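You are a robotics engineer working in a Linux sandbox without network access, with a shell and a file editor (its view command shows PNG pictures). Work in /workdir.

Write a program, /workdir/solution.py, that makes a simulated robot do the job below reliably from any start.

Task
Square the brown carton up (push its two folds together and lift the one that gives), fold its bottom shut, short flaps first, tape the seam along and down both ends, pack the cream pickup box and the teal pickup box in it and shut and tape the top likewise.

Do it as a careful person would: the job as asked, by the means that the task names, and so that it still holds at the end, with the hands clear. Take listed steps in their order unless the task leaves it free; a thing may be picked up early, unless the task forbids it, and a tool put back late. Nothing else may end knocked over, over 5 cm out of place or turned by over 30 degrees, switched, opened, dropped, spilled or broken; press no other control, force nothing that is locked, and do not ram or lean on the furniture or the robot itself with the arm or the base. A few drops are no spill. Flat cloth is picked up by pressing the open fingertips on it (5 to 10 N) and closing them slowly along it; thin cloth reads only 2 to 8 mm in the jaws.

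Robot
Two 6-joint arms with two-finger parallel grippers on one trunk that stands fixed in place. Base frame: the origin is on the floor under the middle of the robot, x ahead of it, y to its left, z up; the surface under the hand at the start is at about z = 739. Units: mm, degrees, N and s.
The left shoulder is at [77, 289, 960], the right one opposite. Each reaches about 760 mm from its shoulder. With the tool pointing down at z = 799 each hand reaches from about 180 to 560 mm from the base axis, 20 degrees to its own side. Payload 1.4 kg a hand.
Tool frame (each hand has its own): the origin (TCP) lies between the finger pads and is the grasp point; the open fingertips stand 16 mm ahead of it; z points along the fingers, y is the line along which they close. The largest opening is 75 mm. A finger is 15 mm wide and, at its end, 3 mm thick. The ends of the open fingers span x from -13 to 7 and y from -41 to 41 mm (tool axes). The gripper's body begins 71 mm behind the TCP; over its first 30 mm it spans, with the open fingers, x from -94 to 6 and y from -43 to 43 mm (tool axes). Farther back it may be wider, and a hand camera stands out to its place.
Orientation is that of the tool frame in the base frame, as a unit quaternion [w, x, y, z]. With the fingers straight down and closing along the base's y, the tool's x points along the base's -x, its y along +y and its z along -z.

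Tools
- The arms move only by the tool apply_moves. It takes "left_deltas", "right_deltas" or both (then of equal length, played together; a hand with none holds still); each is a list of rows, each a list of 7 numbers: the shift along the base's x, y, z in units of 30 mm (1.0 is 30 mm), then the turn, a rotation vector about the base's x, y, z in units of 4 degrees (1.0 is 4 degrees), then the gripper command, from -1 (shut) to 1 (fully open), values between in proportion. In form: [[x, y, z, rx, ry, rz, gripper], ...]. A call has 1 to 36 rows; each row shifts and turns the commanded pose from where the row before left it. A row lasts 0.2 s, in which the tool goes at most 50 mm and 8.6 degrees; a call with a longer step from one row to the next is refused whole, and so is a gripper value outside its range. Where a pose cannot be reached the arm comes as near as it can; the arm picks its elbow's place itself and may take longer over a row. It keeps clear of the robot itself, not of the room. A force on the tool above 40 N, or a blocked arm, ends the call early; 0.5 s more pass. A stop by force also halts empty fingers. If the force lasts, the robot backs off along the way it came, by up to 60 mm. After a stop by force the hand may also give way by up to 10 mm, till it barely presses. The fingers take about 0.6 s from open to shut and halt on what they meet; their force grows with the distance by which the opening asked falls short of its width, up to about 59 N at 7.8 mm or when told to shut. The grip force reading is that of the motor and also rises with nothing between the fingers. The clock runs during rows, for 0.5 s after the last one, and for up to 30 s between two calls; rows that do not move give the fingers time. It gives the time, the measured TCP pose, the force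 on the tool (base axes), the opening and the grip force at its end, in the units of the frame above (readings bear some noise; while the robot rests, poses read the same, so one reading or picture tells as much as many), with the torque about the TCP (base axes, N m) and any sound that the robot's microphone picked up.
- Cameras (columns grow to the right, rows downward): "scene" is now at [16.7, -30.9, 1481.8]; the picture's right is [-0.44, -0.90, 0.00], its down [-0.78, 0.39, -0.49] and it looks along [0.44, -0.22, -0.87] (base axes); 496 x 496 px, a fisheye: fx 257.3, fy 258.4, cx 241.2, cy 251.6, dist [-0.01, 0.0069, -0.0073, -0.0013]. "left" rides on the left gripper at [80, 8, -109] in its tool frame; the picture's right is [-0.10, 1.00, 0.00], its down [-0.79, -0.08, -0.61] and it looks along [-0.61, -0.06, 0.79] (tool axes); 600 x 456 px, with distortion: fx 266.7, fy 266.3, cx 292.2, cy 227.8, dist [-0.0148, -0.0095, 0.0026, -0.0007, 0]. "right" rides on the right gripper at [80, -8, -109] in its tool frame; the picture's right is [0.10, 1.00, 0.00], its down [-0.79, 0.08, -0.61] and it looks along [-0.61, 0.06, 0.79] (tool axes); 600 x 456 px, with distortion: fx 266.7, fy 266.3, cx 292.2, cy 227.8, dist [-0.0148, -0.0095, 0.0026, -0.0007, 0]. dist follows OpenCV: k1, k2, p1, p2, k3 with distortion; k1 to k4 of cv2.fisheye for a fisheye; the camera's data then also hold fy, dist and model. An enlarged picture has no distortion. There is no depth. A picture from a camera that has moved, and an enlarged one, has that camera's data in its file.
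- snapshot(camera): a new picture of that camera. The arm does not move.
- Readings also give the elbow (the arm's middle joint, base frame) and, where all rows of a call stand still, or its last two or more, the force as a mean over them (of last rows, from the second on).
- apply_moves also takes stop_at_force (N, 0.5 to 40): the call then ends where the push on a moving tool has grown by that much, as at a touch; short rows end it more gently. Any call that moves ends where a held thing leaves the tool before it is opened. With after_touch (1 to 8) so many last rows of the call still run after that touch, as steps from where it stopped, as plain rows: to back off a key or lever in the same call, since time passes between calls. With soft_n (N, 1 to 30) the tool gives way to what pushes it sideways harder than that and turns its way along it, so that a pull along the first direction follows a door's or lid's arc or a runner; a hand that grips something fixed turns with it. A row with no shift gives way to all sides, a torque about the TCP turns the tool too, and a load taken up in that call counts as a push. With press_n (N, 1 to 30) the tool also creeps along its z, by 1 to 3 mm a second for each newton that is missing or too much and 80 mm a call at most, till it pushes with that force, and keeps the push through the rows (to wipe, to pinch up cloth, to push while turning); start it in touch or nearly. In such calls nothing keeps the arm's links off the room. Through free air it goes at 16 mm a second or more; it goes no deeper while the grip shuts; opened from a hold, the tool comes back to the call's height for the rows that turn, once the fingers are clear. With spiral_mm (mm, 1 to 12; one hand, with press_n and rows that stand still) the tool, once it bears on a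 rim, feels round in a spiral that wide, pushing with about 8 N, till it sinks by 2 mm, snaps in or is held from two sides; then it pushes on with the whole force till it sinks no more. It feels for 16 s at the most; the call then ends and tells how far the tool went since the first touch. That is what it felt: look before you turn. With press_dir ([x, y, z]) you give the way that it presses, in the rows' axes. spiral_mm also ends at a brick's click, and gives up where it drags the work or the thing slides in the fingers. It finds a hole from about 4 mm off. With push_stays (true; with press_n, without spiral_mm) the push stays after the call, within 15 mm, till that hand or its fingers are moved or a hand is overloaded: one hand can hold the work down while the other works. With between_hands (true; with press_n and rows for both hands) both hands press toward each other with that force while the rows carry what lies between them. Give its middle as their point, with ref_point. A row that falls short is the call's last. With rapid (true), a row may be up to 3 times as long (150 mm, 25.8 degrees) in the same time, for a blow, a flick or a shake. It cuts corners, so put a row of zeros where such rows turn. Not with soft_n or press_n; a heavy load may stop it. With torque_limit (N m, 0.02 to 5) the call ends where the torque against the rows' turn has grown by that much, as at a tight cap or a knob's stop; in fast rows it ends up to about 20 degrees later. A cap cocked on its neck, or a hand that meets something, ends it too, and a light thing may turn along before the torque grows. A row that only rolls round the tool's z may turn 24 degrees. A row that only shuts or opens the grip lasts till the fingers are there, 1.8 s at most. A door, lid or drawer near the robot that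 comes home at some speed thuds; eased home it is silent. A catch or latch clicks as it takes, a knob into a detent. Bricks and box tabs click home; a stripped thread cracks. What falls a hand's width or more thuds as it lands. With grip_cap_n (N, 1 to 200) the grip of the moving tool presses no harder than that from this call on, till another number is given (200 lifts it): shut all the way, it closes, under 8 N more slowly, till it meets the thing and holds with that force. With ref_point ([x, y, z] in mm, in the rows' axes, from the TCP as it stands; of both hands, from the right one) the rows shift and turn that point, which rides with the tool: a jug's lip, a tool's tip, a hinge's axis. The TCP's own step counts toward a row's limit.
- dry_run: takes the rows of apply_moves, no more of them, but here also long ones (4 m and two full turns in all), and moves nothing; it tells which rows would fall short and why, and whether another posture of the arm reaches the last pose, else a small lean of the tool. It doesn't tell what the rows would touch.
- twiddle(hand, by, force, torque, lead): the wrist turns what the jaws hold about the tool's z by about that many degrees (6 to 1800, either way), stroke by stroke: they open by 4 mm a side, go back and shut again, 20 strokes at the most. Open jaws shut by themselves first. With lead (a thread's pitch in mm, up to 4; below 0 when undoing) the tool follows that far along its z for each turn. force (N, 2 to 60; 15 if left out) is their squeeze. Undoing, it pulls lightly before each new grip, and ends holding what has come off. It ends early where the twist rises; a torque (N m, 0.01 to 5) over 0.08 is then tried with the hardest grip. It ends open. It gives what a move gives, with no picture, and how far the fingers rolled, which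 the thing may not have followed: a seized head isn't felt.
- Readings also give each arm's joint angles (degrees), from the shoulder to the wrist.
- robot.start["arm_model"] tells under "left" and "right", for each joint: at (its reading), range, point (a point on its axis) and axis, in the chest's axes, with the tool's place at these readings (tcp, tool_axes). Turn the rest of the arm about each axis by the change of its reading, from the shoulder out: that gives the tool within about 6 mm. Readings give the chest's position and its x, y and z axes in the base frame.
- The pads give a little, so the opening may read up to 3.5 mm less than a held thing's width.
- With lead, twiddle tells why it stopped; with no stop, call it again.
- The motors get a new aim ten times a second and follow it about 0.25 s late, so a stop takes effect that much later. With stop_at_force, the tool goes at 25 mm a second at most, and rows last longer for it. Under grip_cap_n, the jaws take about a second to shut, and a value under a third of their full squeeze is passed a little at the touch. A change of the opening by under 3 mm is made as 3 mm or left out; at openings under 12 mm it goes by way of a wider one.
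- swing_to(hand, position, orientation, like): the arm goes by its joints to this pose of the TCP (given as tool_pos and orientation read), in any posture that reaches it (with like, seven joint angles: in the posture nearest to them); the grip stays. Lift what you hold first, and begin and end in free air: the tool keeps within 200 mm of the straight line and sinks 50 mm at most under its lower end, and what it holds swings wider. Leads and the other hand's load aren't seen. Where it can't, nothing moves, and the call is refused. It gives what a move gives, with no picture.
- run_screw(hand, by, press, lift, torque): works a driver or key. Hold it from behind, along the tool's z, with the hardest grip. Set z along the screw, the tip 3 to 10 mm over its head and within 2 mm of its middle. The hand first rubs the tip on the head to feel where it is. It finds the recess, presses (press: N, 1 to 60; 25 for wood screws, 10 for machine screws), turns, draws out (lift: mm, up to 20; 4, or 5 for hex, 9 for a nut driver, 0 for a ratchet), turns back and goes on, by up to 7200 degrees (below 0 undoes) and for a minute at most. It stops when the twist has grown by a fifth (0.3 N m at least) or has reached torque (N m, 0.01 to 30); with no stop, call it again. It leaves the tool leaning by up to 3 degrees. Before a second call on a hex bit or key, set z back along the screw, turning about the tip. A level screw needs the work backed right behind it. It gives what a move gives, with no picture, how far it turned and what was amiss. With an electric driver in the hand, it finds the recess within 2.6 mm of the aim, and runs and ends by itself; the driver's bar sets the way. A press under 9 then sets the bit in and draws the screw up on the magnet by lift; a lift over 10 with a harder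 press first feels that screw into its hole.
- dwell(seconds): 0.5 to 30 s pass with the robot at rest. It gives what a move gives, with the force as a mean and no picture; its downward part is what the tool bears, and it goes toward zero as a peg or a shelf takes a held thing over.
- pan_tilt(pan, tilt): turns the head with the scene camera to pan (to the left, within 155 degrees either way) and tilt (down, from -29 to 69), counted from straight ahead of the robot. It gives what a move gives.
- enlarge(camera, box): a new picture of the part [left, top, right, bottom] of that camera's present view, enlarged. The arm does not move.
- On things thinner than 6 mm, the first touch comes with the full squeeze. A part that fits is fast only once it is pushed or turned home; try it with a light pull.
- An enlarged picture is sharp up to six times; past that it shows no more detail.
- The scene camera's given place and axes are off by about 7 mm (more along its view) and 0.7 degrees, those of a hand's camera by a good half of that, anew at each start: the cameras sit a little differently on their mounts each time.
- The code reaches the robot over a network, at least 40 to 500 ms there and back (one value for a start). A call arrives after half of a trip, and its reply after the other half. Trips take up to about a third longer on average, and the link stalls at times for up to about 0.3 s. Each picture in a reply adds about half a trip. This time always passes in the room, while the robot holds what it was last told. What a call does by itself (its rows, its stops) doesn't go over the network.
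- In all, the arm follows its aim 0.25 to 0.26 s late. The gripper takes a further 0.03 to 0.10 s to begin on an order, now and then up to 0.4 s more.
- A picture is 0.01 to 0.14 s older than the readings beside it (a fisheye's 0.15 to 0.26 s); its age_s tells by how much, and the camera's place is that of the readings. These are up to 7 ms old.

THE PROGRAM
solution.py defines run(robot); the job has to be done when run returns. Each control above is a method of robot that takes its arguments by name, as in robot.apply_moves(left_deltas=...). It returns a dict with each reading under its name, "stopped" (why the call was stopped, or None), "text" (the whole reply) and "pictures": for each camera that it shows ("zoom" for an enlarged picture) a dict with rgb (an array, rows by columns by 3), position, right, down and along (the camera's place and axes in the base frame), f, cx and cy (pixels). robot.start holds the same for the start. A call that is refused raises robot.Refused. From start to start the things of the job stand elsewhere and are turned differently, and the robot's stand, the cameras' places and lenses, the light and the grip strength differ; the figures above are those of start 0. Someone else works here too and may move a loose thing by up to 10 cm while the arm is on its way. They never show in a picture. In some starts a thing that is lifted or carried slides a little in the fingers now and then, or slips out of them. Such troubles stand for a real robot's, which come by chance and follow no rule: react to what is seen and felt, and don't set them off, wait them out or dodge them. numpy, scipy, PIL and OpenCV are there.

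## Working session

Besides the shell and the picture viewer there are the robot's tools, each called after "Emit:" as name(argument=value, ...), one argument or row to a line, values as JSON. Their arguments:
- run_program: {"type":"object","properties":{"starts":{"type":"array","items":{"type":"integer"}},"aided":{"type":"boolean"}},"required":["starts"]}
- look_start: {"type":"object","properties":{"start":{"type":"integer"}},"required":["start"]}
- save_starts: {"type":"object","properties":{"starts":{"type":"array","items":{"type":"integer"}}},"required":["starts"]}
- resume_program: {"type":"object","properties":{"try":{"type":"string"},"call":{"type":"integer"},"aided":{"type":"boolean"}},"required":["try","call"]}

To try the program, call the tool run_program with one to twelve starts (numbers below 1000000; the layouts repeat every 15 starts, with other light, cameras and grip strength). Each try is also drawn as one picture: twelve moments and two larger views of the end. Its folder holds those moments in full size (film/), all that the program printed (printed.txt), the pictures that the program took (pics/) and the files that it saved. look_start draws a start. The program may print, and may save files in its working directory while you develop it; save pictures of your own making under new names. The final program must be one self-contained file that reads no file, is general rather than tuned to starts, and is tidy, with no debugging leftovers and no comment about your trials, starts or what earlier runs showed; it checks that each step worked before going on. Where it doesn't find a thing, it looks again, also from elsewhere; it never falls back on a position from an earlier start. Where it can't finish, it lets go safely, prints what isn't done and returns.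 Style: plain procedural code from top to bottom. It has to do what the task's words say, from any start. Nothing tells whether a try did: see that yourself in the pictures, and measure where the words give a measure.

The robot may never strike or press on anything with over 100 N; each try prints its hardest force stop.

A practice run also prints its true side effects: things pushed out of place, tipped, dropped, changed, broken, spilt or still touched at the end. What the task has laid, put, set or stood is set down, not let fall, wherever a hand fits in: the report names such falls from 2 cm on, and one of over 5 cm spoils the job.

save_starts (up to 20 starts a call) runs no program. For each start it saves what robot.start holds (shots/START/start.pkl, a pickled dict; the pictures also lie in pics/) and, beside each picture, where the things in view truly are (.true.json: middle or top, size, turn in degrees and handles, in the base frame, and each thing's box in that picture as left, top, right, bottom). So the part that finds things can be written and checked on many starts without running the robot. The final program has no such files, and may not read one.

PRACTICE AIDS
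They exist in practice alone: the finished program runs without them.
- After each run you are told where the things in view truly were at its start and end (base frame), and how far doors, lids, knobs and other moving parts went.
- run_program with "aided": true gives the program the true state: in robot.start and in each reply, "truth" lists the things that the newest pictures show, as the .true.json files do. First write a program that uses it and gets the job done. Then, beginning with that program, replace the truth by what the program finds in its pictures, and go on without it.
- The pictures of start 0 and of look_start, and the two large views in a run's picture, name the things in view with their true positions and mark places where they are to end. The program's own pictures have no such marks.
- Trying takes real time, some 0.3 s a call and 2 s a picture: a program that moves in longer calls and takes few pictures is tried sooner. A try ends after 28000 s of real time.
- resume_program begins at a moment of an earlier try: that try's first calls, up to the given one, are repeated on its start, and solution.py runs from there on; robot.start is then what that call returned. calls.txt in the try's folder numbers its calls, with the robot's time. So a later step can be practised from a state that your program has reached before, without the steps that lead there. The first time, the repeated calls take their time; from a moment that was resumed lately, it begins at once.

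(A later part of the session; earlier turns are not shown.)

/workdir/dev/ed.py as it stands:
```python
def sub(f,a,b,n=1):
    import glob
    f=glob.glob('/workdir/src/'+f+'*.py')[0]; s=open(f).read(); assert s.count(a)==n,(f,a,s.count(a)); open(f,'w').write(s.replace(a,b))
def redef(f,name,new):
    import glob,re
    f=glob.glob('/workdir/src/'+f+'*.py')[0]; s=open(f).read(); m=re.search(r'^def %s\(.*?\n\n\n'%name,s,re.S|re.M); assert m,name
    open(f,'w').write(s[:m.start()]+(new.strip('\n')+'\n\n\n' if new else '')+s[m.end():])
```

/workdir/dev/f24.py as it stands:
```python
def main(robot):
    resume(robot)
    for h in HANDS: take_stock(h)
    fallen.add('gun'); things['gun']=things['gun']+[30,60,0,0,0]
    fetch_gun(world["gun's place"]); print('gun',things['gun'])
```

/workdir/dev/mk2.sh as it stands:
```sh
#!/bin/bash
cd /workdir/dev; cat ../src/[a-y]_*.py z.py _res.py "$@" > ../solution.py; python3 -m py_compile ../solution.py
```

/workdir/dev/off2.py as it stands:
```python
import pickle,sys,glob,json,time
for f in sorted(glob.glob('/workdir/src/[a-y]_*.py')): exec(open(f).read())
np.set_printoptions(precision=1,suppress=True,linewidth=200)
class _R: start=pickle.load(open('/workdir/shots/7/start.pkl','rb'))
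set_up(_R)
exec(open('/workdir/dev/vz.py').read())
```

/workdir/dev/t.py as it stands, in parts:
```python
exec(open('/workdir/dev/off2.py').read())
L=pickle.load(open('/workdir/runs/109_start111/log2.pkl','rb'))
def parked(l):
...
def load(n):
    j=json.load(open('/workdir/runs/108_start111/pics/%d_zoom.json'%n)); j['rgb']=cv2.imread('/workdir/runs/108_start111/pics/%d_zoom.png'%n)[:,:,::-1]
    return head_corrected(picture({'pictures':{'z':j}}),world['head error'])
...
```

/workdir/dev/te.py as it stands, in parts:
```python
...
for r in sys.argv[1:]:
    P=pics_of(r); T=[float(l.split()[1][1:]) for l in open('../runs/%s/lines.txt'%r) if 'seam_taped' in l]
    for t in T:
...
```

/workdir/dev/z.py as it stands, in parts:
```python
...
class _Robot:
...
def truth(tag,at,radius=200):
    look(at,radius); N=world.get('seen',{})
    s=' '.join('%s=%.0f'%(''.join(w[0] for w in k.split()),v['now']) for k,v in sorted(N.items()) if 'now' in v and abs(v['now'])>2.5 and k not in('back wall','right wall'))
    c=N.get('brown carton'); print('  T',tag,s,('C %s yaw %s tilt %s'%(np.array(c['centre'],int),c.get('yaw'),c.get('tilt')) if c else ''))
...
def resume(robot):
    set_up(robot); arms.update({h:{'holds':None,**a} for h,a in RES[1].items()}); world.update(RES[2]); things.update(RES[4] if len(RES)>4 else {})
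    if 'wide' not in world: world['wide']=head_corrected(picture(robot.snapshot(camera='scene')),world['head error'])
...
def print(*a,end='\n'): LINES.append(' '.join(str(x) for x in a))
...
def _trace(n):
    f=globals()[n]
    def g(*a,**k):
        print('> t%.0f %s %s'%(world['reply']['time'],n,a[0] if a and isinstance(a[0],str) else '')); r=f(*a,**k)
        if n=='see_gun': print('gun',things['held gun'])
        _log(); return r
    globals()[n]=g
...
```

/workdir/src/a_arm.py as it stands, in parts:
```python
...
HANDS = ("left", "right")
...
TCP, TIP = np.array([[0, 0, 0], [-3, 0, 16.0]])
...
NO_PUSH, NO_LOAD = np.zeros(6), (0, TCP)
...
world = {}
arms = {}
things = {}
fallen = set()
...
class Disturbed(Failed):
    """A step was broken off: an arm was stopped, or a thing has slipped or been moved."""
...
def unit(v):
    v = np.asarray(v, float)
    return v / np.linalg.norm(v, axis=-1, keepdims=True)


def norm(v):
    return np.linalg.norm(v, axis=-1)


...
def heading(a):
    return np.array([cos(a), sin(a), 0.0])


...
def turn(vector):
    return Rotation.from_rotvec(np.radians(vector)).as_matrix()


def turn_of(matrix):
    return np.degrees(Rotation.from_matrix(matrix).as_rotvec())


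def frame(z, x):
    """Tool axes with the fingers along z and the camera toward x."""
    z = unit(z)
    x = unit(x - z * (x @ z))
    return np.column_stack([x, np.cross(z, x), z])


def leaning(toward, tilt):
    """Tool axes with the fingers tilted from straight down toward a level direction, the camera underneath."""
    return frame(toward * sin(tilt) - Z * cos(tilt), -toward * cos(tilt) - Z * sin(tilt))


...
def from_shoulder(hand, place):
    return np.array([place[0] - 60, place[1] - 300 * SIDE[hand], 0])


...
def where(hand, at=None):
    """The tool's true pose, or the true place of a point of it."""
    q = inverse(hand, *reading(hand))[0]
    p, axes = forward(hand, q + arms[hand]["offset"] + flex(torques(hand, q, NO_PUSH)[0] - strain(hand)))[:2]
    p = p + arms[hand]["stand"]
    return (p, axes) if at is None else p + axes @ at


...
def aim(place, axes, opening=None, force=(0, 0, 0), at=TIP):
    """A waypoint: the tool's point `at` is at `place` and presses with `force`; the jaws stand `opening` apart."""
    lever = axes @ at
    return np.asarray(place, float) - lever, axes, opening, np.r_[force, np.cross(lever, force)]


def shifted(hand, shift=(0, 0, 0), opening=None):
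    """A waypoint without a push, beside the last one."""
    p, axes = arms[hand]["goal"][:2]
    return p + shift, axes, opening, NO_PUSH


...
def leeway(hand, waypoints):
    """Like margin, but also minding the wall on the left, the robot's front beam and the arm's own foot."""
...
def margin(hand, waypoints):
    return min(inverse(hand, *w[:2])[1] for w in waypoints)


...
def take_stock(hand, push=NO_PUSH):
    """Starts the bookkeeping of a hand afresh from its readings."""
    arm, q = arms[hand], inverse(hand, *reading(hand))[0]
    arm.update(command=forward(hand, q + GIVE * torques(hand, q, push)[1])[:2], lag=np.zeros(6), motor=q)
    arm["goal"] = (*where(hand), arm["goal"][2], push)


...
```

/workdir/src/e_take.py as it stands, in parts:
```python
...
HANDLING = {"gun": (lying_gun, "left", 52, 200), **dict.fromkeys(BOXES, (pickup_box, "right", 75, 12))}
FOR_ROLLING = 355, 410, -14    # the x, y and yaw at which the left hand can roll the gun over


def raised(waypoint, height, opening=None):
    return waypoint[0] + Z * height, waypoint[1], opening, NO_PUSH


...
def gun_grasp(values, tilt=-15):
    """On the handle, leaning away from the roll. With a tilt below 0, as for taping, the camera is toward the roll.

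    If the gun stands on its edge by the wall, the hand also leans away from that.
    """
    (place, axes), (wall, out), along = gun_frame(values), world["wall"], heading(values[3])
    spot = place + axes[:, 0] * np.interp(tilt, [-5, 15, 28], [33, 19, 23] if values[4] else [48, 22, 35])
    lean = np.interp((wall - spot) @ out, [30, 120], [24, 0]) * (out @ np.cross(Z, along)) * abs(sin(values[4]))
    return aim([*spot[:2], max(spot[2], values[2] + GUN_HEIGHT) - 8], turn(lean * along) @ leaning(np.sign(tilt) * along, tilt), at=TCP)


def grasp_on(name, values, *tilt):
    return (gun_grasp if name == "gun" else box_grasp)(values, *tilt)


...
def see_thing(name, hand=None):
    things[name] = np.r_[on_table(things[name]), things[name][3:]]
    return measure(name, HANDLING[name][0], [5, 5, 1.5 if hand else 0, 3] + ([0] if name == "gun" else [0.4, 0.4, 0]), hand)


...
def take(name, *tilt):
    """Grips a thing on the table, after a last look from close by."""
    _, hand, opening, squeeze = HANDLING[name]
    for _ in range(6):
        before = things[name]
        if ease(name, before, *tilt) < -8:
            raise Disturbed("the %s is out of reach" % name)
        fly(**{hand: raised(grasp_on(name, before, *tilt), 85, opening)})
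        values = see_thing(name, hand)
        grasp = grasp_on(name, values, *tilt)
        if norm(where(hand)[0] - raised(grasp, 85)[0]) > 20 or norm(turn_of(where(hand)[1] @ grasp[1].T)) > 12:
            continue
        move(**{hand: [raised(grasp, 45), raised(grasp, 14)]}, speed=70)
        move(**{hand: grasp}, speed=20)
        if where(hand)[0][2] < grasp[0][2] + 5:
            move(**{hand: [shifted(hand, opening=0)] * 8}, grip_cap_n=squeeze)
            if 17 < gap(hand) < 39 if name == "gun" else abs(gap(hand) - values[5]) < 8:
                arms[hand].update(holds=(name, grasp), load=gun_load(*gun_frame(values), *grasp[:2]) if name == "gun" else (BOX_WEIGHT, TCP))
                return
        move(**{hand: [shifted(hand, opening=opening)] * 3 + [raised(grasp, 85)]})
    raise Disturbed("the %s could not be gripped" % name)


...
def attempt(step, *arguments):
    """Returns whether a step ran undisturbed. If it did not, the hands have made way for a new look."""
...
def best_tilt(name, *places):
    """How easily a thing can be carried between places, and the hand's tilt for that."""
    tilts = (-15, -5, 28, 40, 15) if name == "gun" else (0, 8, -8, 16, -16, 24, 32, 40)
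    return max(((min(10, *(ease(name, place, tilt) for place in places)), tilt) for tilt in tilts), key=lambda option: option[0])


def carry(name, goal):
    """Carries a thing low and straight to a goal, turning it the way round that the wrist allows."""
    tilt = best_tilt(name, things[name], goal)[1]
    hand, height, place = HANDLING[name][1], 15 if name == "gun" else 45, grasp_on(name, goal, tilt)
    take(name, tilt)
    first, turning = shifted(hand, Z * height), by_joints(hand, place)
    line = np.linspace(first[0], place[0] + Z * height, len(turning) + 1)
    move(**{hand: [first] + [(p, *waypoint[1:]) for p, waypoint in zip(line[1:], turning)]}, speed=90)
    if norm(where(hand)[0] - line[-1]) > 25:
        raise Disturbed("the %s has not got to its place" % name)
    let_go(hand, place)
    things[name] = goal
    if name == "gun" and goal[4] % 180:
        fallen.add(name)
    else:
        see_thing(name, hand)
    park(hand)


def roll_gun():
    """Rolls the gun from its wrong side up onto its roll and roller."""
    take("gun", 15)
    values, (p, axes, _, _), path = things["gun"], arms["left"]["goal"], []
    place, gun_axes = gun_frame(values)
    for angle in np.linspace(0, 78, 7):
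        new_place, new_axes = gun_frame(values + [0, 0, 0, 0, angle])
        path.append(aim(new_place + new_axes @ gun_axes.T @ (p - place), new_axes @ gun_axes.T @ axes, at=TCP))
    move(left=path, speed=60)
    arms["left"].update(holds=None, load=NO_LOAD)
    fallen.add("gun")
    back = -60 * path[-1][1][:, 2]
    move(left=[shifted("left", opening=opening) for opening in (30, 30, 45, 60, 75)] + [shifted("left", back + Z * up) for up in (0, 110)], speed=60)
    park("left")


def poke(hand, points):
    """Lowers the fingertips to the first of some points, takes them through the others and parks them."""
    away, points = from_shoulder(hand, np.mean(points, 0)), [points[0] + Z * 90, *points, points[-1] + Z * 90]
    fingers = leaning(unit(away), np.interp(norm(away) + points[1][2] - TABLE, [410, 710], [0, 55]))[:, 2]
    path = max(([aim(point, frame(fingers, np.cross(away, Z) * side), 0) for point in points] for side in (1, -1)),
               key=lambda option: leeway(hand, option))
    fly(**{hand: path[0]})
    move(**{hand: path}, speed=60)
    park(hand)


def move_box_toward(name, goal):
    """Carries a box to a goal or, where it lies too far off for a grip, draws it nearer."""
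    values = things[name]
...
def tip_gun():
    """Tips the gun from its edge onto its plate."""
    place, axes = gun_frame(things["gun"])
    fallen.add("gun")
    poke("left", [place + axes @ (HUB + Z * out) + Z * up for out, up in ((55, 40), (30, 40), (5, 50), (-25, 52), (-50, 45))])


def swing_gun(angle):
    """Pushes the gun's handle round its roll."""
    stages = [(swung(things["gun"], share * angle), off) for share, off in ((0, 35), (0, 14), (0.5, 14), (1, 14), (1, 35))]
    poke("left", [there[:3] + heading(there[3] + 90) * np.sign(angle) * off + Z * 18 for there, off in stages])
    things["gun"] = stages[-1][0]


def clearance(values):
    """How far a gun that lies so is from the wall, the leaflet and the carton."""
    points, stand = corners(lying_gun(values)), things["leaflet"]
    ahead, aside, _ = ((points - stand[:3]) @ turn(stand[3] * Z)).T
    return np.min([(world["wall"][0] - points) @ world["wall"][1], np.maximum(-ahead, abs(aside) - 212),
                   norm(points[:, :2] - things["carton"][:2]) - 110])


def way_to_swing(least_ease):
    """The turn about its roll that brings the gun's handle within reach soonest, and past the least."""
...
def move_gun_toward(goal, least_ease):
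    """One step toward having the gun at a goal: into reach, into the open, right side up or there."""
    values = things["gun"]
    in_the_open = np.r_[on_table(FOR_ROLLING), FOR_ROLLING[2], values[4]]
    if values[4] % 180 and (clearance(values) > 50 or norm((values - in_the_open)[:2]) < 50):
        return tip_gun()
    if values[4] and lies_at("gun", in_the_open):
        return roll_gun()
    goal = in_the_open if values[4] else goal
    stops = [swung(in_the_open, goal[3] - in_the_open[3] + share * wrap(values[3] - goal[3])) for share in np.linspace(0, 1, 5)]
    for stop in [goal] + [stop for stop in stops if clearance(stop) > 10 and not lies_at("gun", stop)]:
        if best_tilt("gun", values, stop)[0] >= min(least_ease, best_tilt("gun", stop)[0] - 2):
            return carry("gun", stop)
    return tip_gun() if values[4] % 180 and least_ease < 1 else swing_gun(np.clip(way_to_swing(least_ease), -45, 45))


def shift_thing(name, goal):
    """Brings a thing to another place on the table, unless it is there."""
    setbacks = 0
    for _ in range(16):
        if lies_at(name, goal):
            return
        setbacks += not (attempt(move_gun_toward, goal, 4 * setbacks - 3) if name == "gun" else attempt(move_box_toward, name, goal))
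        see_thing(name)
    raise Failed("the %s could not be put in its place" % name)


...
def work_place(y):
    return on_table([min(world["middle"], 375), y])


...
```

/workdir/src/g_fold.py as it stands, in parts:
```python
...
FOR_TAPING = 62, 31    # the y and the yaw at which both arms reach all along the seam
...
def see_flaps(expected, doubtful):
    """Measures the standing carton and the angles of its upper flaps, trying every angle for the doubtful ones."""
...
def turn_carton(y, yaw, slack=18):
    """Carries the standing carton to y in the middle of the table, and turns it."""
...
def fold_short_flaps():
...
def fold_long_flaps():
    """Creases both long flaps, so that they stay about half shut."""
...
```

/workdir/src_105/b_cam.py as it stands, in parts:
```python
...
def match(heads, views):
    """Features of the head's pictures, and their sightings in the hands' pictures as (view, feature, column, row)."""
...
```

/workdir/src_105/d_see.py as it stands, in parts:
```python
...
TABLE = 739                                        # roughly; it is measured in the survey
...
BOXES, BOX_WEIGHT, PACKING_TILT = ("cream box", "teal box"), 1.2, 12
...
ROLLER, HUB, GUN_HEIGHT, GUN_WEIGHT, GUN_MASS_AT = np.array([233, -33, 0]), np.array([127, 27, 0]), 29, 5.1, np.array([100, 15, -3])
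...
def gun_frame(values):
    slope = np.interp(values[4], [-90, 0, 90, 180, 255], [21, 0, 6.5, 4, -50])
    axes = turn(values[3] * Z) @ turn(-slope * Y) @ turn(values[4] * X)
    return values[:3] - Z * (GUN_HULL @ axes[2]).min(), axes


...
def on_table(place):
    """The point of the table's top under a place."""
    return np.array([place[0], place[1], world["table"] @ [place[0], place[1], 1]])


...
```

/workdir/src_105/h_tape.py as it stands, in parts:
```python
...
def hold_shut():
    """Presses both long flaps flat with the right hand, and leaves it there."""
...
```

```bash
cd /workdir/dev && cat > e.py <<'EOF'
from ed import *
sub('e','''    return aim([*spot[:2], max(spot[2], values[2] + GUN_HEIGHT) - 8], turn(lean * along) @ leaning(np.sign(tilt) * along, tilt), at=TCP)
''','''    spot[2] = max(spot[2], values[2] + GUN_HEIGHT + abs(lean) / 2) - 8
    return aim(spot, turn(lean * along) @ leaning(np.sign(tilt) * along, tilt), at=TCP)
''')
sub('e','''    _, hand, opening, squeeze = HANDLING[name]
    for _ in range(6):
''','''    _, hand, opening, squeeze = HANDLING[name]
    looks = 0
    for _ in range(6):
''')
sub('e','''        values = see_thing(name, hand)
        grasp = grasp_on(name, values, *tilt)
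        if norm(where(hand)[0] - raised(grasp, 85)[0]) > 20 or norm(turn_of(where(hand)[1] @ grasp[1].T)) > 12:
            continue
''','''        values, looks = see_thing(name, hand) if looks < 3 else before, looks + 1
        grasp = grasp_on(name, values, *tilt)
        if norm(where(hand)[0] - raised(grasp, 85)[0]) > 20 or norm(turn_of(where(hand)[1] @ grasp[1].T)) > 12:
            continue
        looks = 0
''')
redef('e','poke','''
def poke(hand, points):
    """Lowers the fingertips to the first of some points, takes them through the others and parks them. The hand leans clear of the wall."""
    away, points = from_shoulder(hand, np.mean(points, 0)), [points[0] + Z * 90, *points, points[-1] + Z * 90]
    fingers = leaning(unit(away), np.interp(norm(away) + points[1][2] - TABLE, [410, 710], [0, 55]))[:, 2]
    path = max(([aim(point, frame(fingers + lean * world["wall"][1], np.cross(away, Z) * side), 0) for point in points]
                for lean in (0, 0.25, 0.5, 0.8) for side in (1, -1)), key=lambda option: min(10, leeway(hand, option)))
    if leeway(hand, path) < -8:
        raise Disturbed("there is no room for the hand")
    fly(**{hand: path[0]})
    move(**{hand: path}, speed=60)
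    park(hand)
''')
EOF
python3 e.py; cat > t2.py <<'EOF'
exec(open('/workdir/dev/off2.py').read())
# every logged poke of earlier runs: would the new poke still go?
import re
for d in sorted(glob.glob('/workdir/runs/09[4-9]*')+glob.glob('/workdir/runs/1[01]*')):
    try: T=[l.split() for l in open(d+'/lines.txt') if re.match(r'> t\d+ (tip_gun|swing_gun|poke right)',l)]
    except FileNotFoundError: continue
    if not T: continue
    L=pickle.load(open(d+'/log2.pkl','rb'))
    for x in T[:4]:
        t=float(x[1][1:]); l=[l for l in L if l[0]<=t+.5]
        if not l: continue
        l=l[-1]; arms.update(l[1]); world.update(l[2]); things.update(l[4]); world['reply']=l[3]
        def fly(**k): pass
        def park(*h): pass
        def move(speed=0,**k):
            h,p=list(k.items())[0]; print('   leeway %.0f'%leeway(h,p),'margin %.0f'%margin(h,p),'fingers',p[0][1][:,2].round(2)*100)
        print(d[-12:],x[1:],things['gun'].round(),end='')
        try:
            if x[2]=='tip_gun': print(' clear %.0f'%clearance(things['gun']),end=''); tip_gun()
            elif x[2]=='swing_gun': swing_gun(np.clip(way_to_swing(-3),-45,45))
            else:
                n=max(BOXES,key=lambda n:norm(from_shoulder('right',things[n]))); move_box_toward(n,things[n])
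        except Disturbed as e: print('  ',e)
        except Exception as e: print('  err',repr(e)[:50])
EOF
python3 t2.py
```

```text
/094_start15 ['t42', 'swing_gun'] [317. 383. 738.  -4.   0.]   leeway 14 margin 27 fingers [   0.    0. -100.]
/094_start22 ['t1047', 'swing_gun'] [266. 424. 729.  -1.   0.]   leeway 14 margin 28 fingers [   0.    0. -100.]
/096_start29 ['t450', 'swing_gun'] [692. 337. 722. 174.   0.]   leeway 26 margin 26 fingers [ 62.   6. -78.]
/096_start29 ['t498', 'swing_gun'] [680. 256. 722. 142.   0.]   leeway 26 margin 26 fingers [ 62.  -1. -78.]
/096_start29 ['t514', 'swing_gun'] [617. 197. 722. 102.   0.]   leeway 31 margin 31 fingers [ 45.  -9. -89.]
/096_start29 ['t529', 'swing_gun'] [635. 207. 722. 109.   0.]   leeway 30 margin 30 fingers [ 46.  -9. -88.]
/099_start29 ['t823', 'tip_gun'] [350. 407. 723.  -8. 270.] clear 181   leeway 27 margin 27 fingers [ 10.   3. -99.]
110_start111 ['t851', 'swing_gun'] [393. 669. 744.   6.  90.]   leeway 12 margin 37 fingers [ 14.  74. -66.]
110_start111 ['t866', 'swing_gun'] [394. 670. 744.   6.  90.]   leeway 11 margin 37 fingers [ 14.  74. -66.]
110_start111 ['t882', 'swing_gun'] [395. 670. 744.   6.  90.]   leeway 11 margin 37 fingers [ 15.  74. -65.]
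110_start111 ['t898', 'swing_gun'] [395. 670. 744.   7.  90.]   leeway 11 margin 37 fingers [ 15.  74. -65.]
```

```bash
cd /workdir/dev && ./mk2.sh f24.py
```

```text
(no output)
```

Emit:
resume_program(
  try="108_start111",
  call=267,
  aided=true,
)

```text
start 111: the program ran to its end; ended at 815 s after 122 calls; force stops 0; side effects: none; picture: runs/111_start111/film.png
truly, at the start (base frame, mm): brown carton middle [410.0, 173.0, 750.0], turned -76.0 degrees; cream pickup box middle [389.0, -229.0, 766.0], turned -162.0 degrees; brown carton inside top [372.0, 163.0, 822.0], turned -76.0 degrees; teal pickup box middle [500.0, -225.0, 766.0], turned 55.0 degrees; brown carton left bottom flap middle [328.0, 184.0, 756.0], turned to 0.0 degrees (shut 90.0, open 0.0); brown carton left wall middle [403.0, 202.0, 756.0], turned to 2.0 degrees (shut 90.0, open 0.0); brown carton front bottom flap middle [331.0, 153.0, 750.0], turned to 0.0 degrees (shut 90.0, open 0.0); brown carton left top flap middle [478.0, 220.0, 756.0], turned to 0.0 degrees (shut 90.0, open 0.0); brown carton front top flap middle [489.0, 192.0, 750.0], turned to 0.0 degrees (shut 90.0, open 0.0); brown carton back bottom flap middle [364.0, 17.0, 759.0], turned to 0.0 degrees (shut 90.0, open 0.0); brown carton back wall middle [443.0, 37.0, 759.0], turned to 178.0 degrees (shut 90.0, open 0.0); brown carton right bottom flap middle [375.0, -11.0, 753.0], turned to -0.0 degrees (shut 90.0, open 0.0); brown carton right wall middle [450.0, 7.0, 753.0], turned to 2.0 degrees (shut 90.0, open 0.0); brown carton back top flap middle [522.0, 56.0, 759.0], turned to 0.0 degrees (shut 90.0, open 0.0); brown carton right top flap middle [525.0, 26.0, 753.0], turned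 to -0.0 degrees (shut 90.0, open 0.0); yellow jack plug middle [558.0, -413.0, 790.0], turned -88.0 degrees
truly, at the end (base frame, mm): brown carton middle [340.0, 40.0, 865.0], turned -147.0 degrees; cream pickup box middle [390.0, -299.0, 766.0], turned -162.0 degrees; brown carton inside top [379.0, -21.0, 904.0], turned -147.0 degrees; teal pickup box middle [523.0, -267.0, 766.0], turned 55.0 degrees; green jack plug middle [556.0, -353.0, 790.0], turned -88.0 degrees; red tape gun middle [405.0, 518.0, 777.0], turned -7.0 degrees; yellow jack plug middle [558.0, -413.0, 790.0], turned -88.0 degrees; red jack plug middle [561.0, -473.0, 790.0], turned -88.0 degrees; brown carton back wall middle [419.0, -81.0, 865.0], turned to 89.6 degrees (shut 90.0, open 0.0); brown carton back bottom flap middle [400.0, -51.0, 910.0], turned to 90.2 degrees (shut 90.0, open 0.0); brown carton right bottom flap middle [323.0, -56.0, 903.0], turned to 96.3 degrees (shut 90.0, open 0.0); brown carton right wall middle [294.0, -75.0, 865.0], turned to 90.4 degrees (shut 90.0, open 0.0); brown carton front bottom flap middle [360.0, 10.0, 910.0], turned to 90.7 degrees (shut 90.0, open 0.0); brown carton left bottom flap middle [436.0, 15.0, 904.0], turned to 94.9 degrees (shut 90.0, open 0.0); brown carton back top flap middle [419.0, -81.0, 784.0], turned to 0.1 degrees (shut 90.0, open 0.0); brown carton left wall middle [465.0, 34.0, 865.0], turned to 90.4 degrees (shut 90.0, open 0.0)
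truly, parts that move: brown carton left bottom flap turns from 90 (shut) to 0 (open) degrees: 0 at the start, 0 to 94.9 on the way, 94.9 at the end; brown carton left wall turns from 90 (shut) to 0 (open) degrees: 2 at the start, 2 to 90.4 on the way, 90.4 at the end; brown carton front bottom flap turns from 90 (shut) to 0 (open) degrees: 0 at the start, 0 to 90.7 on the way, 90.7 at the end; brown carton left top flap turns from 90 (shut) to 0 (open) degrees: 0 at the start, 0 to 0 on the way, 0 at the end; brown carton front top flap turns from 90 (shut) to 0 (open) degrees: 0 at the start, 0 to 1.3 on the way, 1.3 at the end; brown carton back bottom flap turns from 90 (shut) to 0 (open) degrees: 0 at the start, 0 to 90.2 on the way, 90.2 at the end; brown carton back wall turns from 90 (shut) to 0 (open) degrees: 178 at the start, 89.6 to 178 on the way, 89.6 at the end; brown carton right bottom flap turns from 90 (shut) to 0 (open) degrees: -0 at the start, -0 to 96.3 on the way, 96.3 at the end
[]
```

```bash
cd /workdir && grep -v ' 0\.[12][0-9] ' runs/111_start111/lines.txt | cut -c1-130 | head -50
```

```text
t533 #2 lying_gun 422 639 744 -151 -90 0.30 T 10 90 z794
t533 #6 lying_gun 310 515 744 57 270 0.31 T 10 90 z794
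t552 #9 lying_gun 428 640 744 -150 -90 0.32 T 10 90 z794
t552 #11 lying_gun 353 635 744 10 90 0.36 T 10 90 z794
t552 #13 lying_gun 379 557 744 54 270 0.30 T 10 90 z794
> t552 carry gun
t571 #14 lying_gun 355 626 741 17 90 0.30 T 10 90 z794
t579 #17 lying_gun 354 636 743 10 90 0.38 T 10 90 z794
t579 #19 lying_gun 352 634 744 10 90 0.38 T 10 90 z794
t586 #20 lying_gun 355 633 743 10 90 0.34 T 10 90 z794
t608 #23 lying_gun 378 409 744 -15 90 0.43 T -14 90 z794
t608 #25 lying_gun 377 407 744 -12 -90 0.31 T -14 90 z794
> t608 tip_gun 
> t608 poke left
t637 #29 lying_gun 391 437 744 6 90 0.36 T 7 90 z794
t637 #31 lying_gun 391 437 744 8 -90 0.38 T 7 90 z794
t637 #34 lying_gun 375 367 744 42 270 0.35 T 7 90 z794
> t637 tip_gun 
> t637 poke left
t666 #37 lying_gun 396 402 744 -11 -90 0.30 T -13 90 z794
t666 #39 lying_gun 400 406 744 -14 90 0.37 T -13 90 z794
> t666 tip_gun 
> t666 poke left
t696 #42 lying_gun 410 434 744 6 90 0.36 T 7 90 z794
t696 #44 lying_gun 409 434 744 8 -90 0.40 T 7 90 z794
> t696 carry gun
t714 #48 lying_gun 426 444 743 2 -90 0.44 T 7 90 z794
t717 #49 lying_gun 438 438 741 5 -90 0.47 T 7 90 z794
t725 #50 lying_gun 571 455 750 -1 -90 0.43 T 19 0 z777
t728 #51 lying_gun 584 462 746 -5 -90 0.47 T 19 0 z777
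t736 #52 lying_gun 577 471 745 -7 -90 0.45 T 19 0 z777
t744 #53 lying_gun 589 472 743 -8 -90 0.37 T 19 0 z777
t744 #55 lying_gun 557 560 744 -131 -90 0.36 T 19 0 z777
!!! back_out t744 the gun could not be gripped
!!! reach (-36, 'left', 4, array([ 20.,  53.,  21.,  81., -12.,  25.])) [('back_out', 2077), ('back_out', 983)]
!!! reach (-14, 'left', 0, array([ 19.,  52.,  21.,  83., -11.,  22.])) [('park', 317), ('fly', 306)]
t755 #56 lying_gun 562 566 744 -131 -90 0.37 T 19 0 z777
t755 #58 lying_gun 560 559 744 -134 -90 0.33 T 19 0 z777
> t755 tip_gun 
> t755 poke left
t774 #59 lying_gun 558 559 744 -132 -90 0.38 T 19 0 z777
t774 #61 lying_gun 440 447 744 20 0 0.61 T 19 0 z777
t774 #63 lying_gun 440 454 744 -317 180 0.30 T 19 0 z777
t774 #64 lying_gun 435 426 744 49 270 0.34 T 19 0 z777
> t774 carry gun
t793 #65 lying_gun 439 448 743 19 0 0.50 T 19 0 z777
t808 #66 lying_gun 311 512 745 -7 0 0.48 T -7 0 z777
t811 #67 lying_gun 308 512 744 -6 0 0.56 T -7 0 z777
t811 #68 standing_ 374 -20 861 32 90 88 90 86 82 -0 -1 1 0 0.35 bbf=90 fbf=91 lbf=95 lw=90 rbf=96
t811 #69 standing_ 374 -20 861 32 90 88 90 85 82 -0 -1 1 0 0.35 bbf=90 fbf=91 lbf=95 lw=90 rbf=96
```

```bash
cd /workdir/dev && cat > e.py <<'EOF'
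from ed import *
sub('e','''    if name == "gun" and goal[4] % 180:
        fallen.add(name)
    else:
        see_thing(name, hand)
''','''    if name in BOXES or not goal[4]:
        see_thing(name, hand)
''')
sub('e','''    fallen.add("gun")
''','',2)
sub('e','''attempt(move_box_toward, name, goal))
''','''attempt(move_box_toward, name, goal))
        if name == "gun" and things[name][4]:
            fallen.add(name)
''')
redef('e','roll_gun','''
def roll_gun(by):
    """Rolls the gun about its handle: from its wrong side up onto its roll and roller, or from its edge till it tips onto its plate."""
    take("gun", 15)
    values, (p, axes, _, _), path = things["gun"], arms["left"]["goal"], []
    place, gun_axes = gun_frame(values)
    for angle in np.linspace(0, by, 7):
        new_place, new_axes = gun_frame(values + [0, 0, 0, 0, angle])
        path.append(aim(new_place + new_axes @ gun_axes.T @ (p - place), new_axes @ gun_axes.T @ axes, at=TCP))
    move(left=path, speed=60)
    arms["left"].update(holds=None, load=NO_LOAD)
    back = -60 * path[-1][1][:, 2]
    move(left=[shifted("left", opening=opening) for opening in (30, 30, 45, 60, 75)] + [shifted("left", back + Z * up) for up in (0, 110)], speed=60)
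    park("left")
''')
EOF
python3 e.py; cat > t2.py <<'EOF'
exec(open('/workdir/dev/off2.py').read())
S={}
for d in sorted(glob.glob('/workdir/runs/09[46]*')+glob.glob('/workdir/runs/10[2369]*')):
    k=int(d.split('start')[1])%15
    try: L=pickle.load(open(d+'/log2.pkl','rb'))
    except: continue
    if L and 'wall' in L[-1][2] and 'middle' in L[-1][2]: S[k]=L[-1]
pickle.dump(S,open('S15.pkl','wb'))
print([(k,int(l[2]['wall'][0][1]),int(l[4]['leaflet'][0]),int(l[4]['leaflet'][1])) for k,l in sorted(S.items())])
def path(values,by):
    p,axes=gun_grasp(values,15)[:2]; place,g=gun_frame(values); o=[]
    for a in np.linspace(0,by,4):
        n,m=gun_frame(values+[0,0,0,0,a]); o.append(aim(n+m@g.T@(p-place),m@g.T@axes,at=TCP))
    b=-60*o[-1][1][:,2]
    return o+[(o[-1][0]+b+Z*u,o[-1][1]) for u in (0,110)]
R=[]
for x in (330,355,380):
  for y in (280,310,340,370):
    for yaw in (-14,5,25,45):
        w=[]
        for k,l in sorted(S.items()):
            arms.update(l[1]); world.update(l[2]); things.update(l[4]); things['carton']=np.r_[work_place(-23),31]
            v=np.r_[on_table([x,y]),yaw,90]; f=np.r_[v[:3]+heading(yaw+90)*40,yaw,0]
            w.append((leeway('left',path(v,-38)),min(clearance(v),clearance(f)),best_tilt('gun',f)[0]))
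        w=np.min(w,0); R.append((min(w[0],w[1]/3,w[2]+5),x,y,yaw,w))
for r in sorted(R,key=lambda r:-r[0])[:6]: print(r)
EOF
python3 t2.py
```

```text
[(0, 559, 499, 67), (1, 537, 633, -29), (2, 671, 640, 126), (3, 586, 659, 3), (4, 593, 729, 133), (5, 587, 662, 9), (6, 708, 656, 213), (7, 607, 549, 0), (8, 553, 754, 65), (9, 562, 684, 61), (10, 713, 659, 198), (11, 758, 671, 237), (12, 575, 714, -28), (13, 605, 615, 37), (14, 686, 667, 79)]
(np.float64(3.0954888084868344), 380, 310, 25, array([ 3.1, 25. , 10. ]))
(np.float64(1.2002690258883035), 380, 280, 25, array([ 1.2, 22. , 10. ]))
(np.float64(1.2002690258883035), 380, 280, 45, array([ 1.2, 50.1, 10. ]))
(np.float64(1.1396758093491712), 380, 310, 45, array([ 1.1, 26.6, 10. ]))
(np.float64(-0.19048562150060633), 355, 310, 5, array([-0.2, 18.2,  5.6]))
(np.float64(-1.0915744112575279), 380, 340, 45, array([ 1.1, -3.3, 10. ]))
```

```bash
cd /workdir/dev && cat > e.py <<'EOF'
from ed import *
sub('e','''FOR_ROLLING = 355, 410, -14    # the x, y and yaw at which the left hand can roll the gun over
''','''# By how the gun rests: the x, y and yaw at which the left hand can roll it over, and how far it has to be rolled.
ROLLING = {-90: (355, 410, -14, 38), 90: (380, 310, 25, -38), 180: (355, 410, -14, 78)}
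''')
sub('e','''    in_the_open = np.r_[on_table(FOR_ROLLING), FOR_ROLLING[2], values[4]]
    if values[4] % 180 and (clearance(values) > 50 or norm((values - in_the_open)[:2]) < 50):
''','''    *spot, yaw, roll = ROLLING.get(values[4], ROLLING[180])
    in_the_open = np.r_[on_table(spot), yaw, values[4]]
    if values[4] == 270 and (clearance(values) > 50 or norm(values[:2] - spot) < 50):
''')
sub('e','return roll_gun()','return roll_gun(roll)')
EOF
python3 e.py; ./mk2.sh f24.py
```

```text
(no output)
```

Emit:
resume_program(
  try="108_start111",
  call=267,
  aided=true,
)

```text
start 111: the program ran to its end; ended at 1055 s after 184 calls; force stops 0; side effects: none; picture: runs/112_start111/film.png
truly, at the start (base frame, mm): brown carton middle [410.0, 173.0, 750.0], turned -76.0 degrees; cream pickup box middle [389.0, -229.0, 766.0], turned -162.0 degrees; brown carton inside top [372.0, 163.0, 822.0], turned -76.0 degrees; teal pickup box middle [500.0, -225.0, 766.0], turned 55.0 degrees; brown carton left bottom flap middle [328.0, 184.0, 756.0], turned to 0.0 degrees (shut 90.0, open 0.0); brown carton left wall middle [403.0, 202.0, 756.0], turned to 2.0 degrees (shut 90.0, open 0.0); brown carton front bottom flap middle [331.0, 153.0, 750.0], turned to 0.0 degrees (shut 90.0, open 0.0); brown carton left top flap middle [478.0, 220.0, 756.0], turned to 0.0 degrees (shut 90.0, open 0.0); brown carton front top flap middle [489.0, 192.0, 750.0], turned to 0.0 degrees (shut 90.0, open 0.0); brown carton back bottom flap middle [364.0, 17.0, 759.0], turned to 0.0 degrees (shut 90.0, open 0.0); brown carton back wall middle [443.0, 37.0, 759.0], turned to 178.0 degrees (shut 90.0, open 0.0); brown carton right bottom flap middle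 [375.0, -11.0, 753.0], turned to -0.0 degrees (shut 90.0, open 0.0); brown carton right wall middle [450.0, 7.0, 753.0], turned to 2.0 degrees (shut 90.0, open 0.0); brown carton back top flap middle [522.0, 56.0, 759.0], turned to 0.0 degrees (shut 90.0, open 0.0); brown carton right top flap middle [525.0, 26.0, 753.0], turned to -0.0 degrees (shut 90.0, open 0.0); yellow jack plug middle [558.0, -413.0, 790.0], turned -88.0 degrees
truly, at the end (base frame, mm): brown carton middle [340.0, 40.0, 865.0], turned -147.0 degrees; cream pickup box middle [390.0, -299.0, 766.0], turned -162.0 degrees; brown carton inside top [379.0, -21.0, 904.0], turned -147.0 degrees; teal pickup box middle [523.0, -267.0, 766.0], turned 55.0 degrees; red tape gun middle [489.0, 353.0, 794.0], turned 26.0 degrees; green jack plug middle [556.0, -353.0, 790.0], turned -88.0 degrees; yellow jack plug middle [558.0, -413.0, 790.0], turned -88.0 degrees; red jack plug middle [561.0, -473.0, 790.0], turned -88.0 degrees; brown carton back wall middle [419.0, -81.0, 865.0], turned to 89.6 degrees (shut 90.0, open 0.0); brown carton back bottom flap middle [400.0, -51.0, 910.0], turned to 90.2 degrees (shut 90.0, open 0.0); brown carton right bottom flap middle [323.0, -56.0, 903.0], turned to 96.3 degrees (shut 90.0, open 0.0); brown carton right wall middle [294.0, -75.0, 865.0], turned to 90.4 degrees (shut 90.0, open 0.0); brown carton front bottom flap middle [360.0, 10.0, 910.0], turned to 90.7 degrees (shut 90.0, open 0.0); brown carton left bottom flap middle [436.0, 15.0, 904.0], turned to 94.9 degrees (shut 90.0, open 0.0); brown carton back top flap middle [419.0, -81.0, 784.0], turned to 0.1 degrees (shut 90.0, open 0.0); brown carton left wall middle [465.0, 34.0, 865.0], turned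 to 90.4 degrees (shut 90.0, open 0.0)
truly, parts that move: brown carton left bottom flap turns from 90 (shut) to 0 (open) degrees: 0 at the start, 0 to 94.9 on the way, 94.9 at the end; brown carton left wall turns from 90 (shut) to 0 (open) degrees: 2 at the start, 2 to 90.4 on the way, 90.4 at the end; brown carton front bottom flap turns from 90 (shut) to 0 (open) degrees: 0 at the start, 0 to 90.7 on the way, 90.7 at the end; brown carton left top flap turns from 90 (shut) to 0 (open) degrees: 0 at the start, 0 to 0 on the way, 0 at the end; brown carton front top flap turns from 90 (shut) to 0 (open) degrees: 0 at the start, 0 to 1.3 on the way, 1.3 at the end; brown carton back bottom flap turns from 90 (shut) to 0 (open) degrees: 0 at the start, 0 to 90.2 on the way, 90.2 at the end; brown carton back wall turns from 90 (shut) to 0 (open) degrees: 178 at the start, 89.6 to 178 on the way, 89.6 at the end; brown carton right bottom flap turns from 90 (shut) to 0 (open) degrees: -0 at the start, -0 to 96.3 on the way, 96.3 at the end
FAILED the gun could not be put in its place
```

```bash
cd /workdir && grep -v ' 0\.[12][0-9] ' runs/112_start111/lines.txt | cut -c1-130 | head -50; cd dev; cat > t3.py <<'EOF'
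exec(open('/workdir/dev/off2.py').read())
L=pickle.load(open('/workdir/runs/109_start110/log2.pkl','rb'))
l=[l for l in L if l[0]<304][-1]; l[2].pop('seen',0); print(l[0],l[4]['carton'])
open('_res.py','w').write('RES=pickle.loads(%r)\n'%pickle.dumps(l))
EOF
cp _res.py _res111.py; python3 t3.py; cat > f25.py <<'EOF'
for _n in ('bend_one_short_flap','spread_long_flaps'): _trace(_n)
def main(robot):
    resume(robot)
    for h in HANDS: take_stock(h)
    see_flaps([0,38,0,0],(5,6))
    fold_short_flaps(); fold_long_flaps(); turn_carton(*FOR_TAPING); hold_shut(); truth('',things['carton'][:3])
EOF
./mk2.sh f25.py
```

```text
t533 #2 lying_gun 422 639 744 -151 -90 0.31 T 10 90 z794
t533 #6 lying_gun 310 515 744 57 270 0.31 T 10 90 z794
t552 #9 lying_gun 428 640 744 -150 -90 0.32 T 10 90 z794
t552 #11 lying_gun 353 635 744 10 90 0.36 T 10 90 z794
> t552 carry gun
t580 #17 lying_gun 354 636 743 10 90 0.36 T 10 90 z794
t580 #19 lying_gun 353 635 744 10 90 0.38 T 10 90 z794
t588 #20 lying_gun 358 635 744 10 90 0.34 T 10 90 z794
t611 #23 lying_gun 401 314 744 25 90 0.38 T 26 90 z794
t611 #25 lying_gun 554 401 744 -144 -90 0.38 T 26 90 z794
t611 #28 lying_gun 400 297 744 36 270 0.35 T 26 90 z794
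> t611 tip_gun 
> t611 poke left
t639 #29 lying_gun 401 297 744 36 270 0.36 T 26 90 z794
t639 #31 lying_gun 554 401 744 -144 -90 0.40 T 26 90 z794
t639 #33 lying_gun 402 315 744 25 90 0.37 T 26 90 z794
t639 #35 lying_gun 401 297 744 36 270 0.38 T 26 90 z794
> t639 tip_gun 
> t639 poke left
t668 #36 lying_gun 401 297 744 36 270 0.36 T 26 90 z794
t668 #38 lying_gun 555 401 744 -144 -90 0.39 T 26 90 z794
t668 #40 lying_gun 404 316 744 26 90 0.40 T 26 90 z794
t668 #42 lying_gun 400 297 744 36 270 0.38 T 26 90 z794
> t668 tip_gun 
> t668 poke left
t698 #43 lying_gun 400 297 744 36 270 0.37 T 26 90 z794
t698 #45 lying_gun 554 401 744 -144 -90 0.40 T 26 90 z794
t698 #47 lying_gun 401 315 744 25 90 0.37 T 26 90 z794
> t698 tip_gun 
> t698 poke left
t724 #49 lying_gun 402 298 744 36 270 0.36 T 26 90 z794
t724 #51 lying_gun 554 401 744 -144 -90 0.39 T 26 90 z794
t724 #53 lying_gun 403 315 744 26 90 0.39 T 26 90 z794
t724 #55 lying_gun 401 297 744 36 270 0.37 T 26 90 z794
> t724 tip_gun 
> t724 poke left
t754 #56 lying_gun 401 297 744 36 270 0.37 T 26 90 z794
t754 #58 lying_gun 555 401 744 -144 -90 0.40 T 26 90 z794
t754 #60 lying_gun 405 317 744 26 90 0.40 T 26 90 z794
t754 #62 lying_gun 402 298 744 36 270 0.37 T 26 90 z794
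> t754 tip_gun 
> t754 poke left
t785 #63 lying_gun 400 297 744 36 270 0.37 T 26 90 z794
t785 #65 lying_gun 554 401 744 -144 -90 0.39 T 26 90 z794
t785 #67 lying_gun 403 316 744 26 90 0.39 T 26 90 z794
> t785 tip_gun 
> t785 poke left
t814 #69 lying_gun 400 297 744 36 270 0.37 T 26 90 z794
t814 #71 lying_gun 554 401 744 -144 -90 0.40 T 26 90 z794
t814 #73 lying_gun 404 317 744 26 90 0.38 T 26 90 z794
302.6 [377.8   3.  852.2  89.9  88.9   1.3   0.4   2.9   1.    0.5  -2.   -1.2  -0.1]
```

Emit:
resume_program(
  try="108_start110",
  call=168,
  aided=true,
)

```text
start 110: the program ran to its end; ended at 1103 s after 233 calls; force stops 0; side effects: carton is still touched; picture: runs/113_start110/film.png
truly, at the start (base frame, mm): brown carton middle [472.0, 170.0, 743.0], turned -86.0 degrees; cream pickup box middle [444.0, -193.0, 758.0], turned -173.0 degrees; brown carton inside top [432.0, 168.0, 815.0], turned -86.0 degrees; teal pickup box middle [463.0, -338.0, 758.0], turned 180.0 degrees; brown carton back bottom flap middle [400.0, 25.0, 752.0], turned to 0.0 degrees (shut 90.0, open 0.0); red tape gun middle [544.0, 435.0, 770.0], turned -6.0 degrees; brown carton back wall middle [481.0, 31.0, 752.0], turned to 178.0 degrees (shut 90.0, open 0.0); brown carton left bottom flap middle [393.0, 195.0, 749.0], turned to 0.0 degrees (shut 90.0, open 0.0); brown carton back top flap middle [562.0, 36.0, 752.0], turned to 0.0 degrees (shut 90.0, open 0.0); brown carton left wall middle [470.0, 200.0, 749.0], turned to 2.0 degrees (shut 90.0, open 0.0); brown carton front bottom flap middle [391.0, 165.0, 743.0], turned to 0.0 degrees (shut 90.0, open 0.0); brown carton left top flap middle [547.0, 205.0, 749.0], turned to 0.0 degrees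 (shut 90.0, open 0.0)
truly, at the end (base frame, mm): brown carton middle [203.0, 184.0, 826.0], turned -75.0 degrees; cream pickup box middle [504.0, -248.0, 758.0], turned -173.0 degrees; brown carton inside top [254.0, 206.0, 886.0], turned -75.0 degrees; teal pickup box middle [463.0, -338.0, 758.0], turned 180.0 degrees; brown carton back bottom flap middle [312.0, 208.0, 952.0], turned to -5.8 degrees (shut 90.0, open 0.0); brown carton left bottom flap middle [217.0, 291.0, 910.0], turned to 5.0 degrees (shut 90.0, open 0.0); brown carton back wall middle [337.0, 205.0, 875.0], turned to 98.6 degrees (shut 90.0, open 0.0); brown carton left wall middle [244.0, 292.0, 838.0], turned to 81.4 degrees (shut 90.0, open 0.0); brown carton back top flap middle [364.0, 202.0, 798.0], turned to 1.4 degrees (shut 90.0, open 0.0); brown carton left top flap middle [271.0, 289.0, 765.0], turned to 0.6 degrees (shut 90.0, open 0.0); brown carton right bottom flap middle [269.0, 116.0, 930.0], turned to 29.7 degrees (shut 90.0, open 0.0); brown carton front bottom flap middle [174.0, 186.0, 902.0], turned to -1.2 degrees (shut 90.0, open 0.0); green jack plug middle [567.0, -476.0, 783.0], turned -95.0 degrees; brown carton right wall middle [297.0, 97.0, 863.0], turned to 81.4 degrees (shut 90.0, open 0.0); yellow jack plug middle [562.0, -535.0, 783.0], turned -95.0 degrees; red tape gun middle [602.0, 378.0, 770.0], turned -56.0 degrees
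truly, parts that move: brown carton back bottom flap turns from 90 (shut) to 0 (open) degrees: 0 at the start, -17.8 to 1.2 on the way, -5.8 at the end; brown carton back wall turns from 90 (shut) to 0 (open) degrees: 178 at the start, 45 to 178 on the way, 98.6 at the end; brown carton left bottom flap turns from 90 (shut) to 0 (open) degrees: 0 at the start, -1.2 to 16.3 on the way, 5 at the end; brown carton back top flap turns from 90 (shut) to 0 (open) degrees: 0 at the start, 0 to 1.4 on the way, 1.4 at the end; brown carton left wall turns from 90 (shut) to 0 (open) degrees: 2 at the start, 2 to 135 on the way, 81.4 at the end; brown carton front bottom flap turns from 90 (shut) to 0 (open) degrees: 0 at the start, -6.1 to 0.5 on the way, -1.2 at the end; brown carton left top flap turns from 90 (shut) to 0 (open) degrees: 0 at the start, 0 to 0.6 on the way, 0.6 at the end; brown carton front top flap turns from 90 (shut) to 0 (open) degrees: 0 at the start, -1.4 to 0.8 on the way, -0.4 at the end
FAILED the short flaps would not stay folded
```

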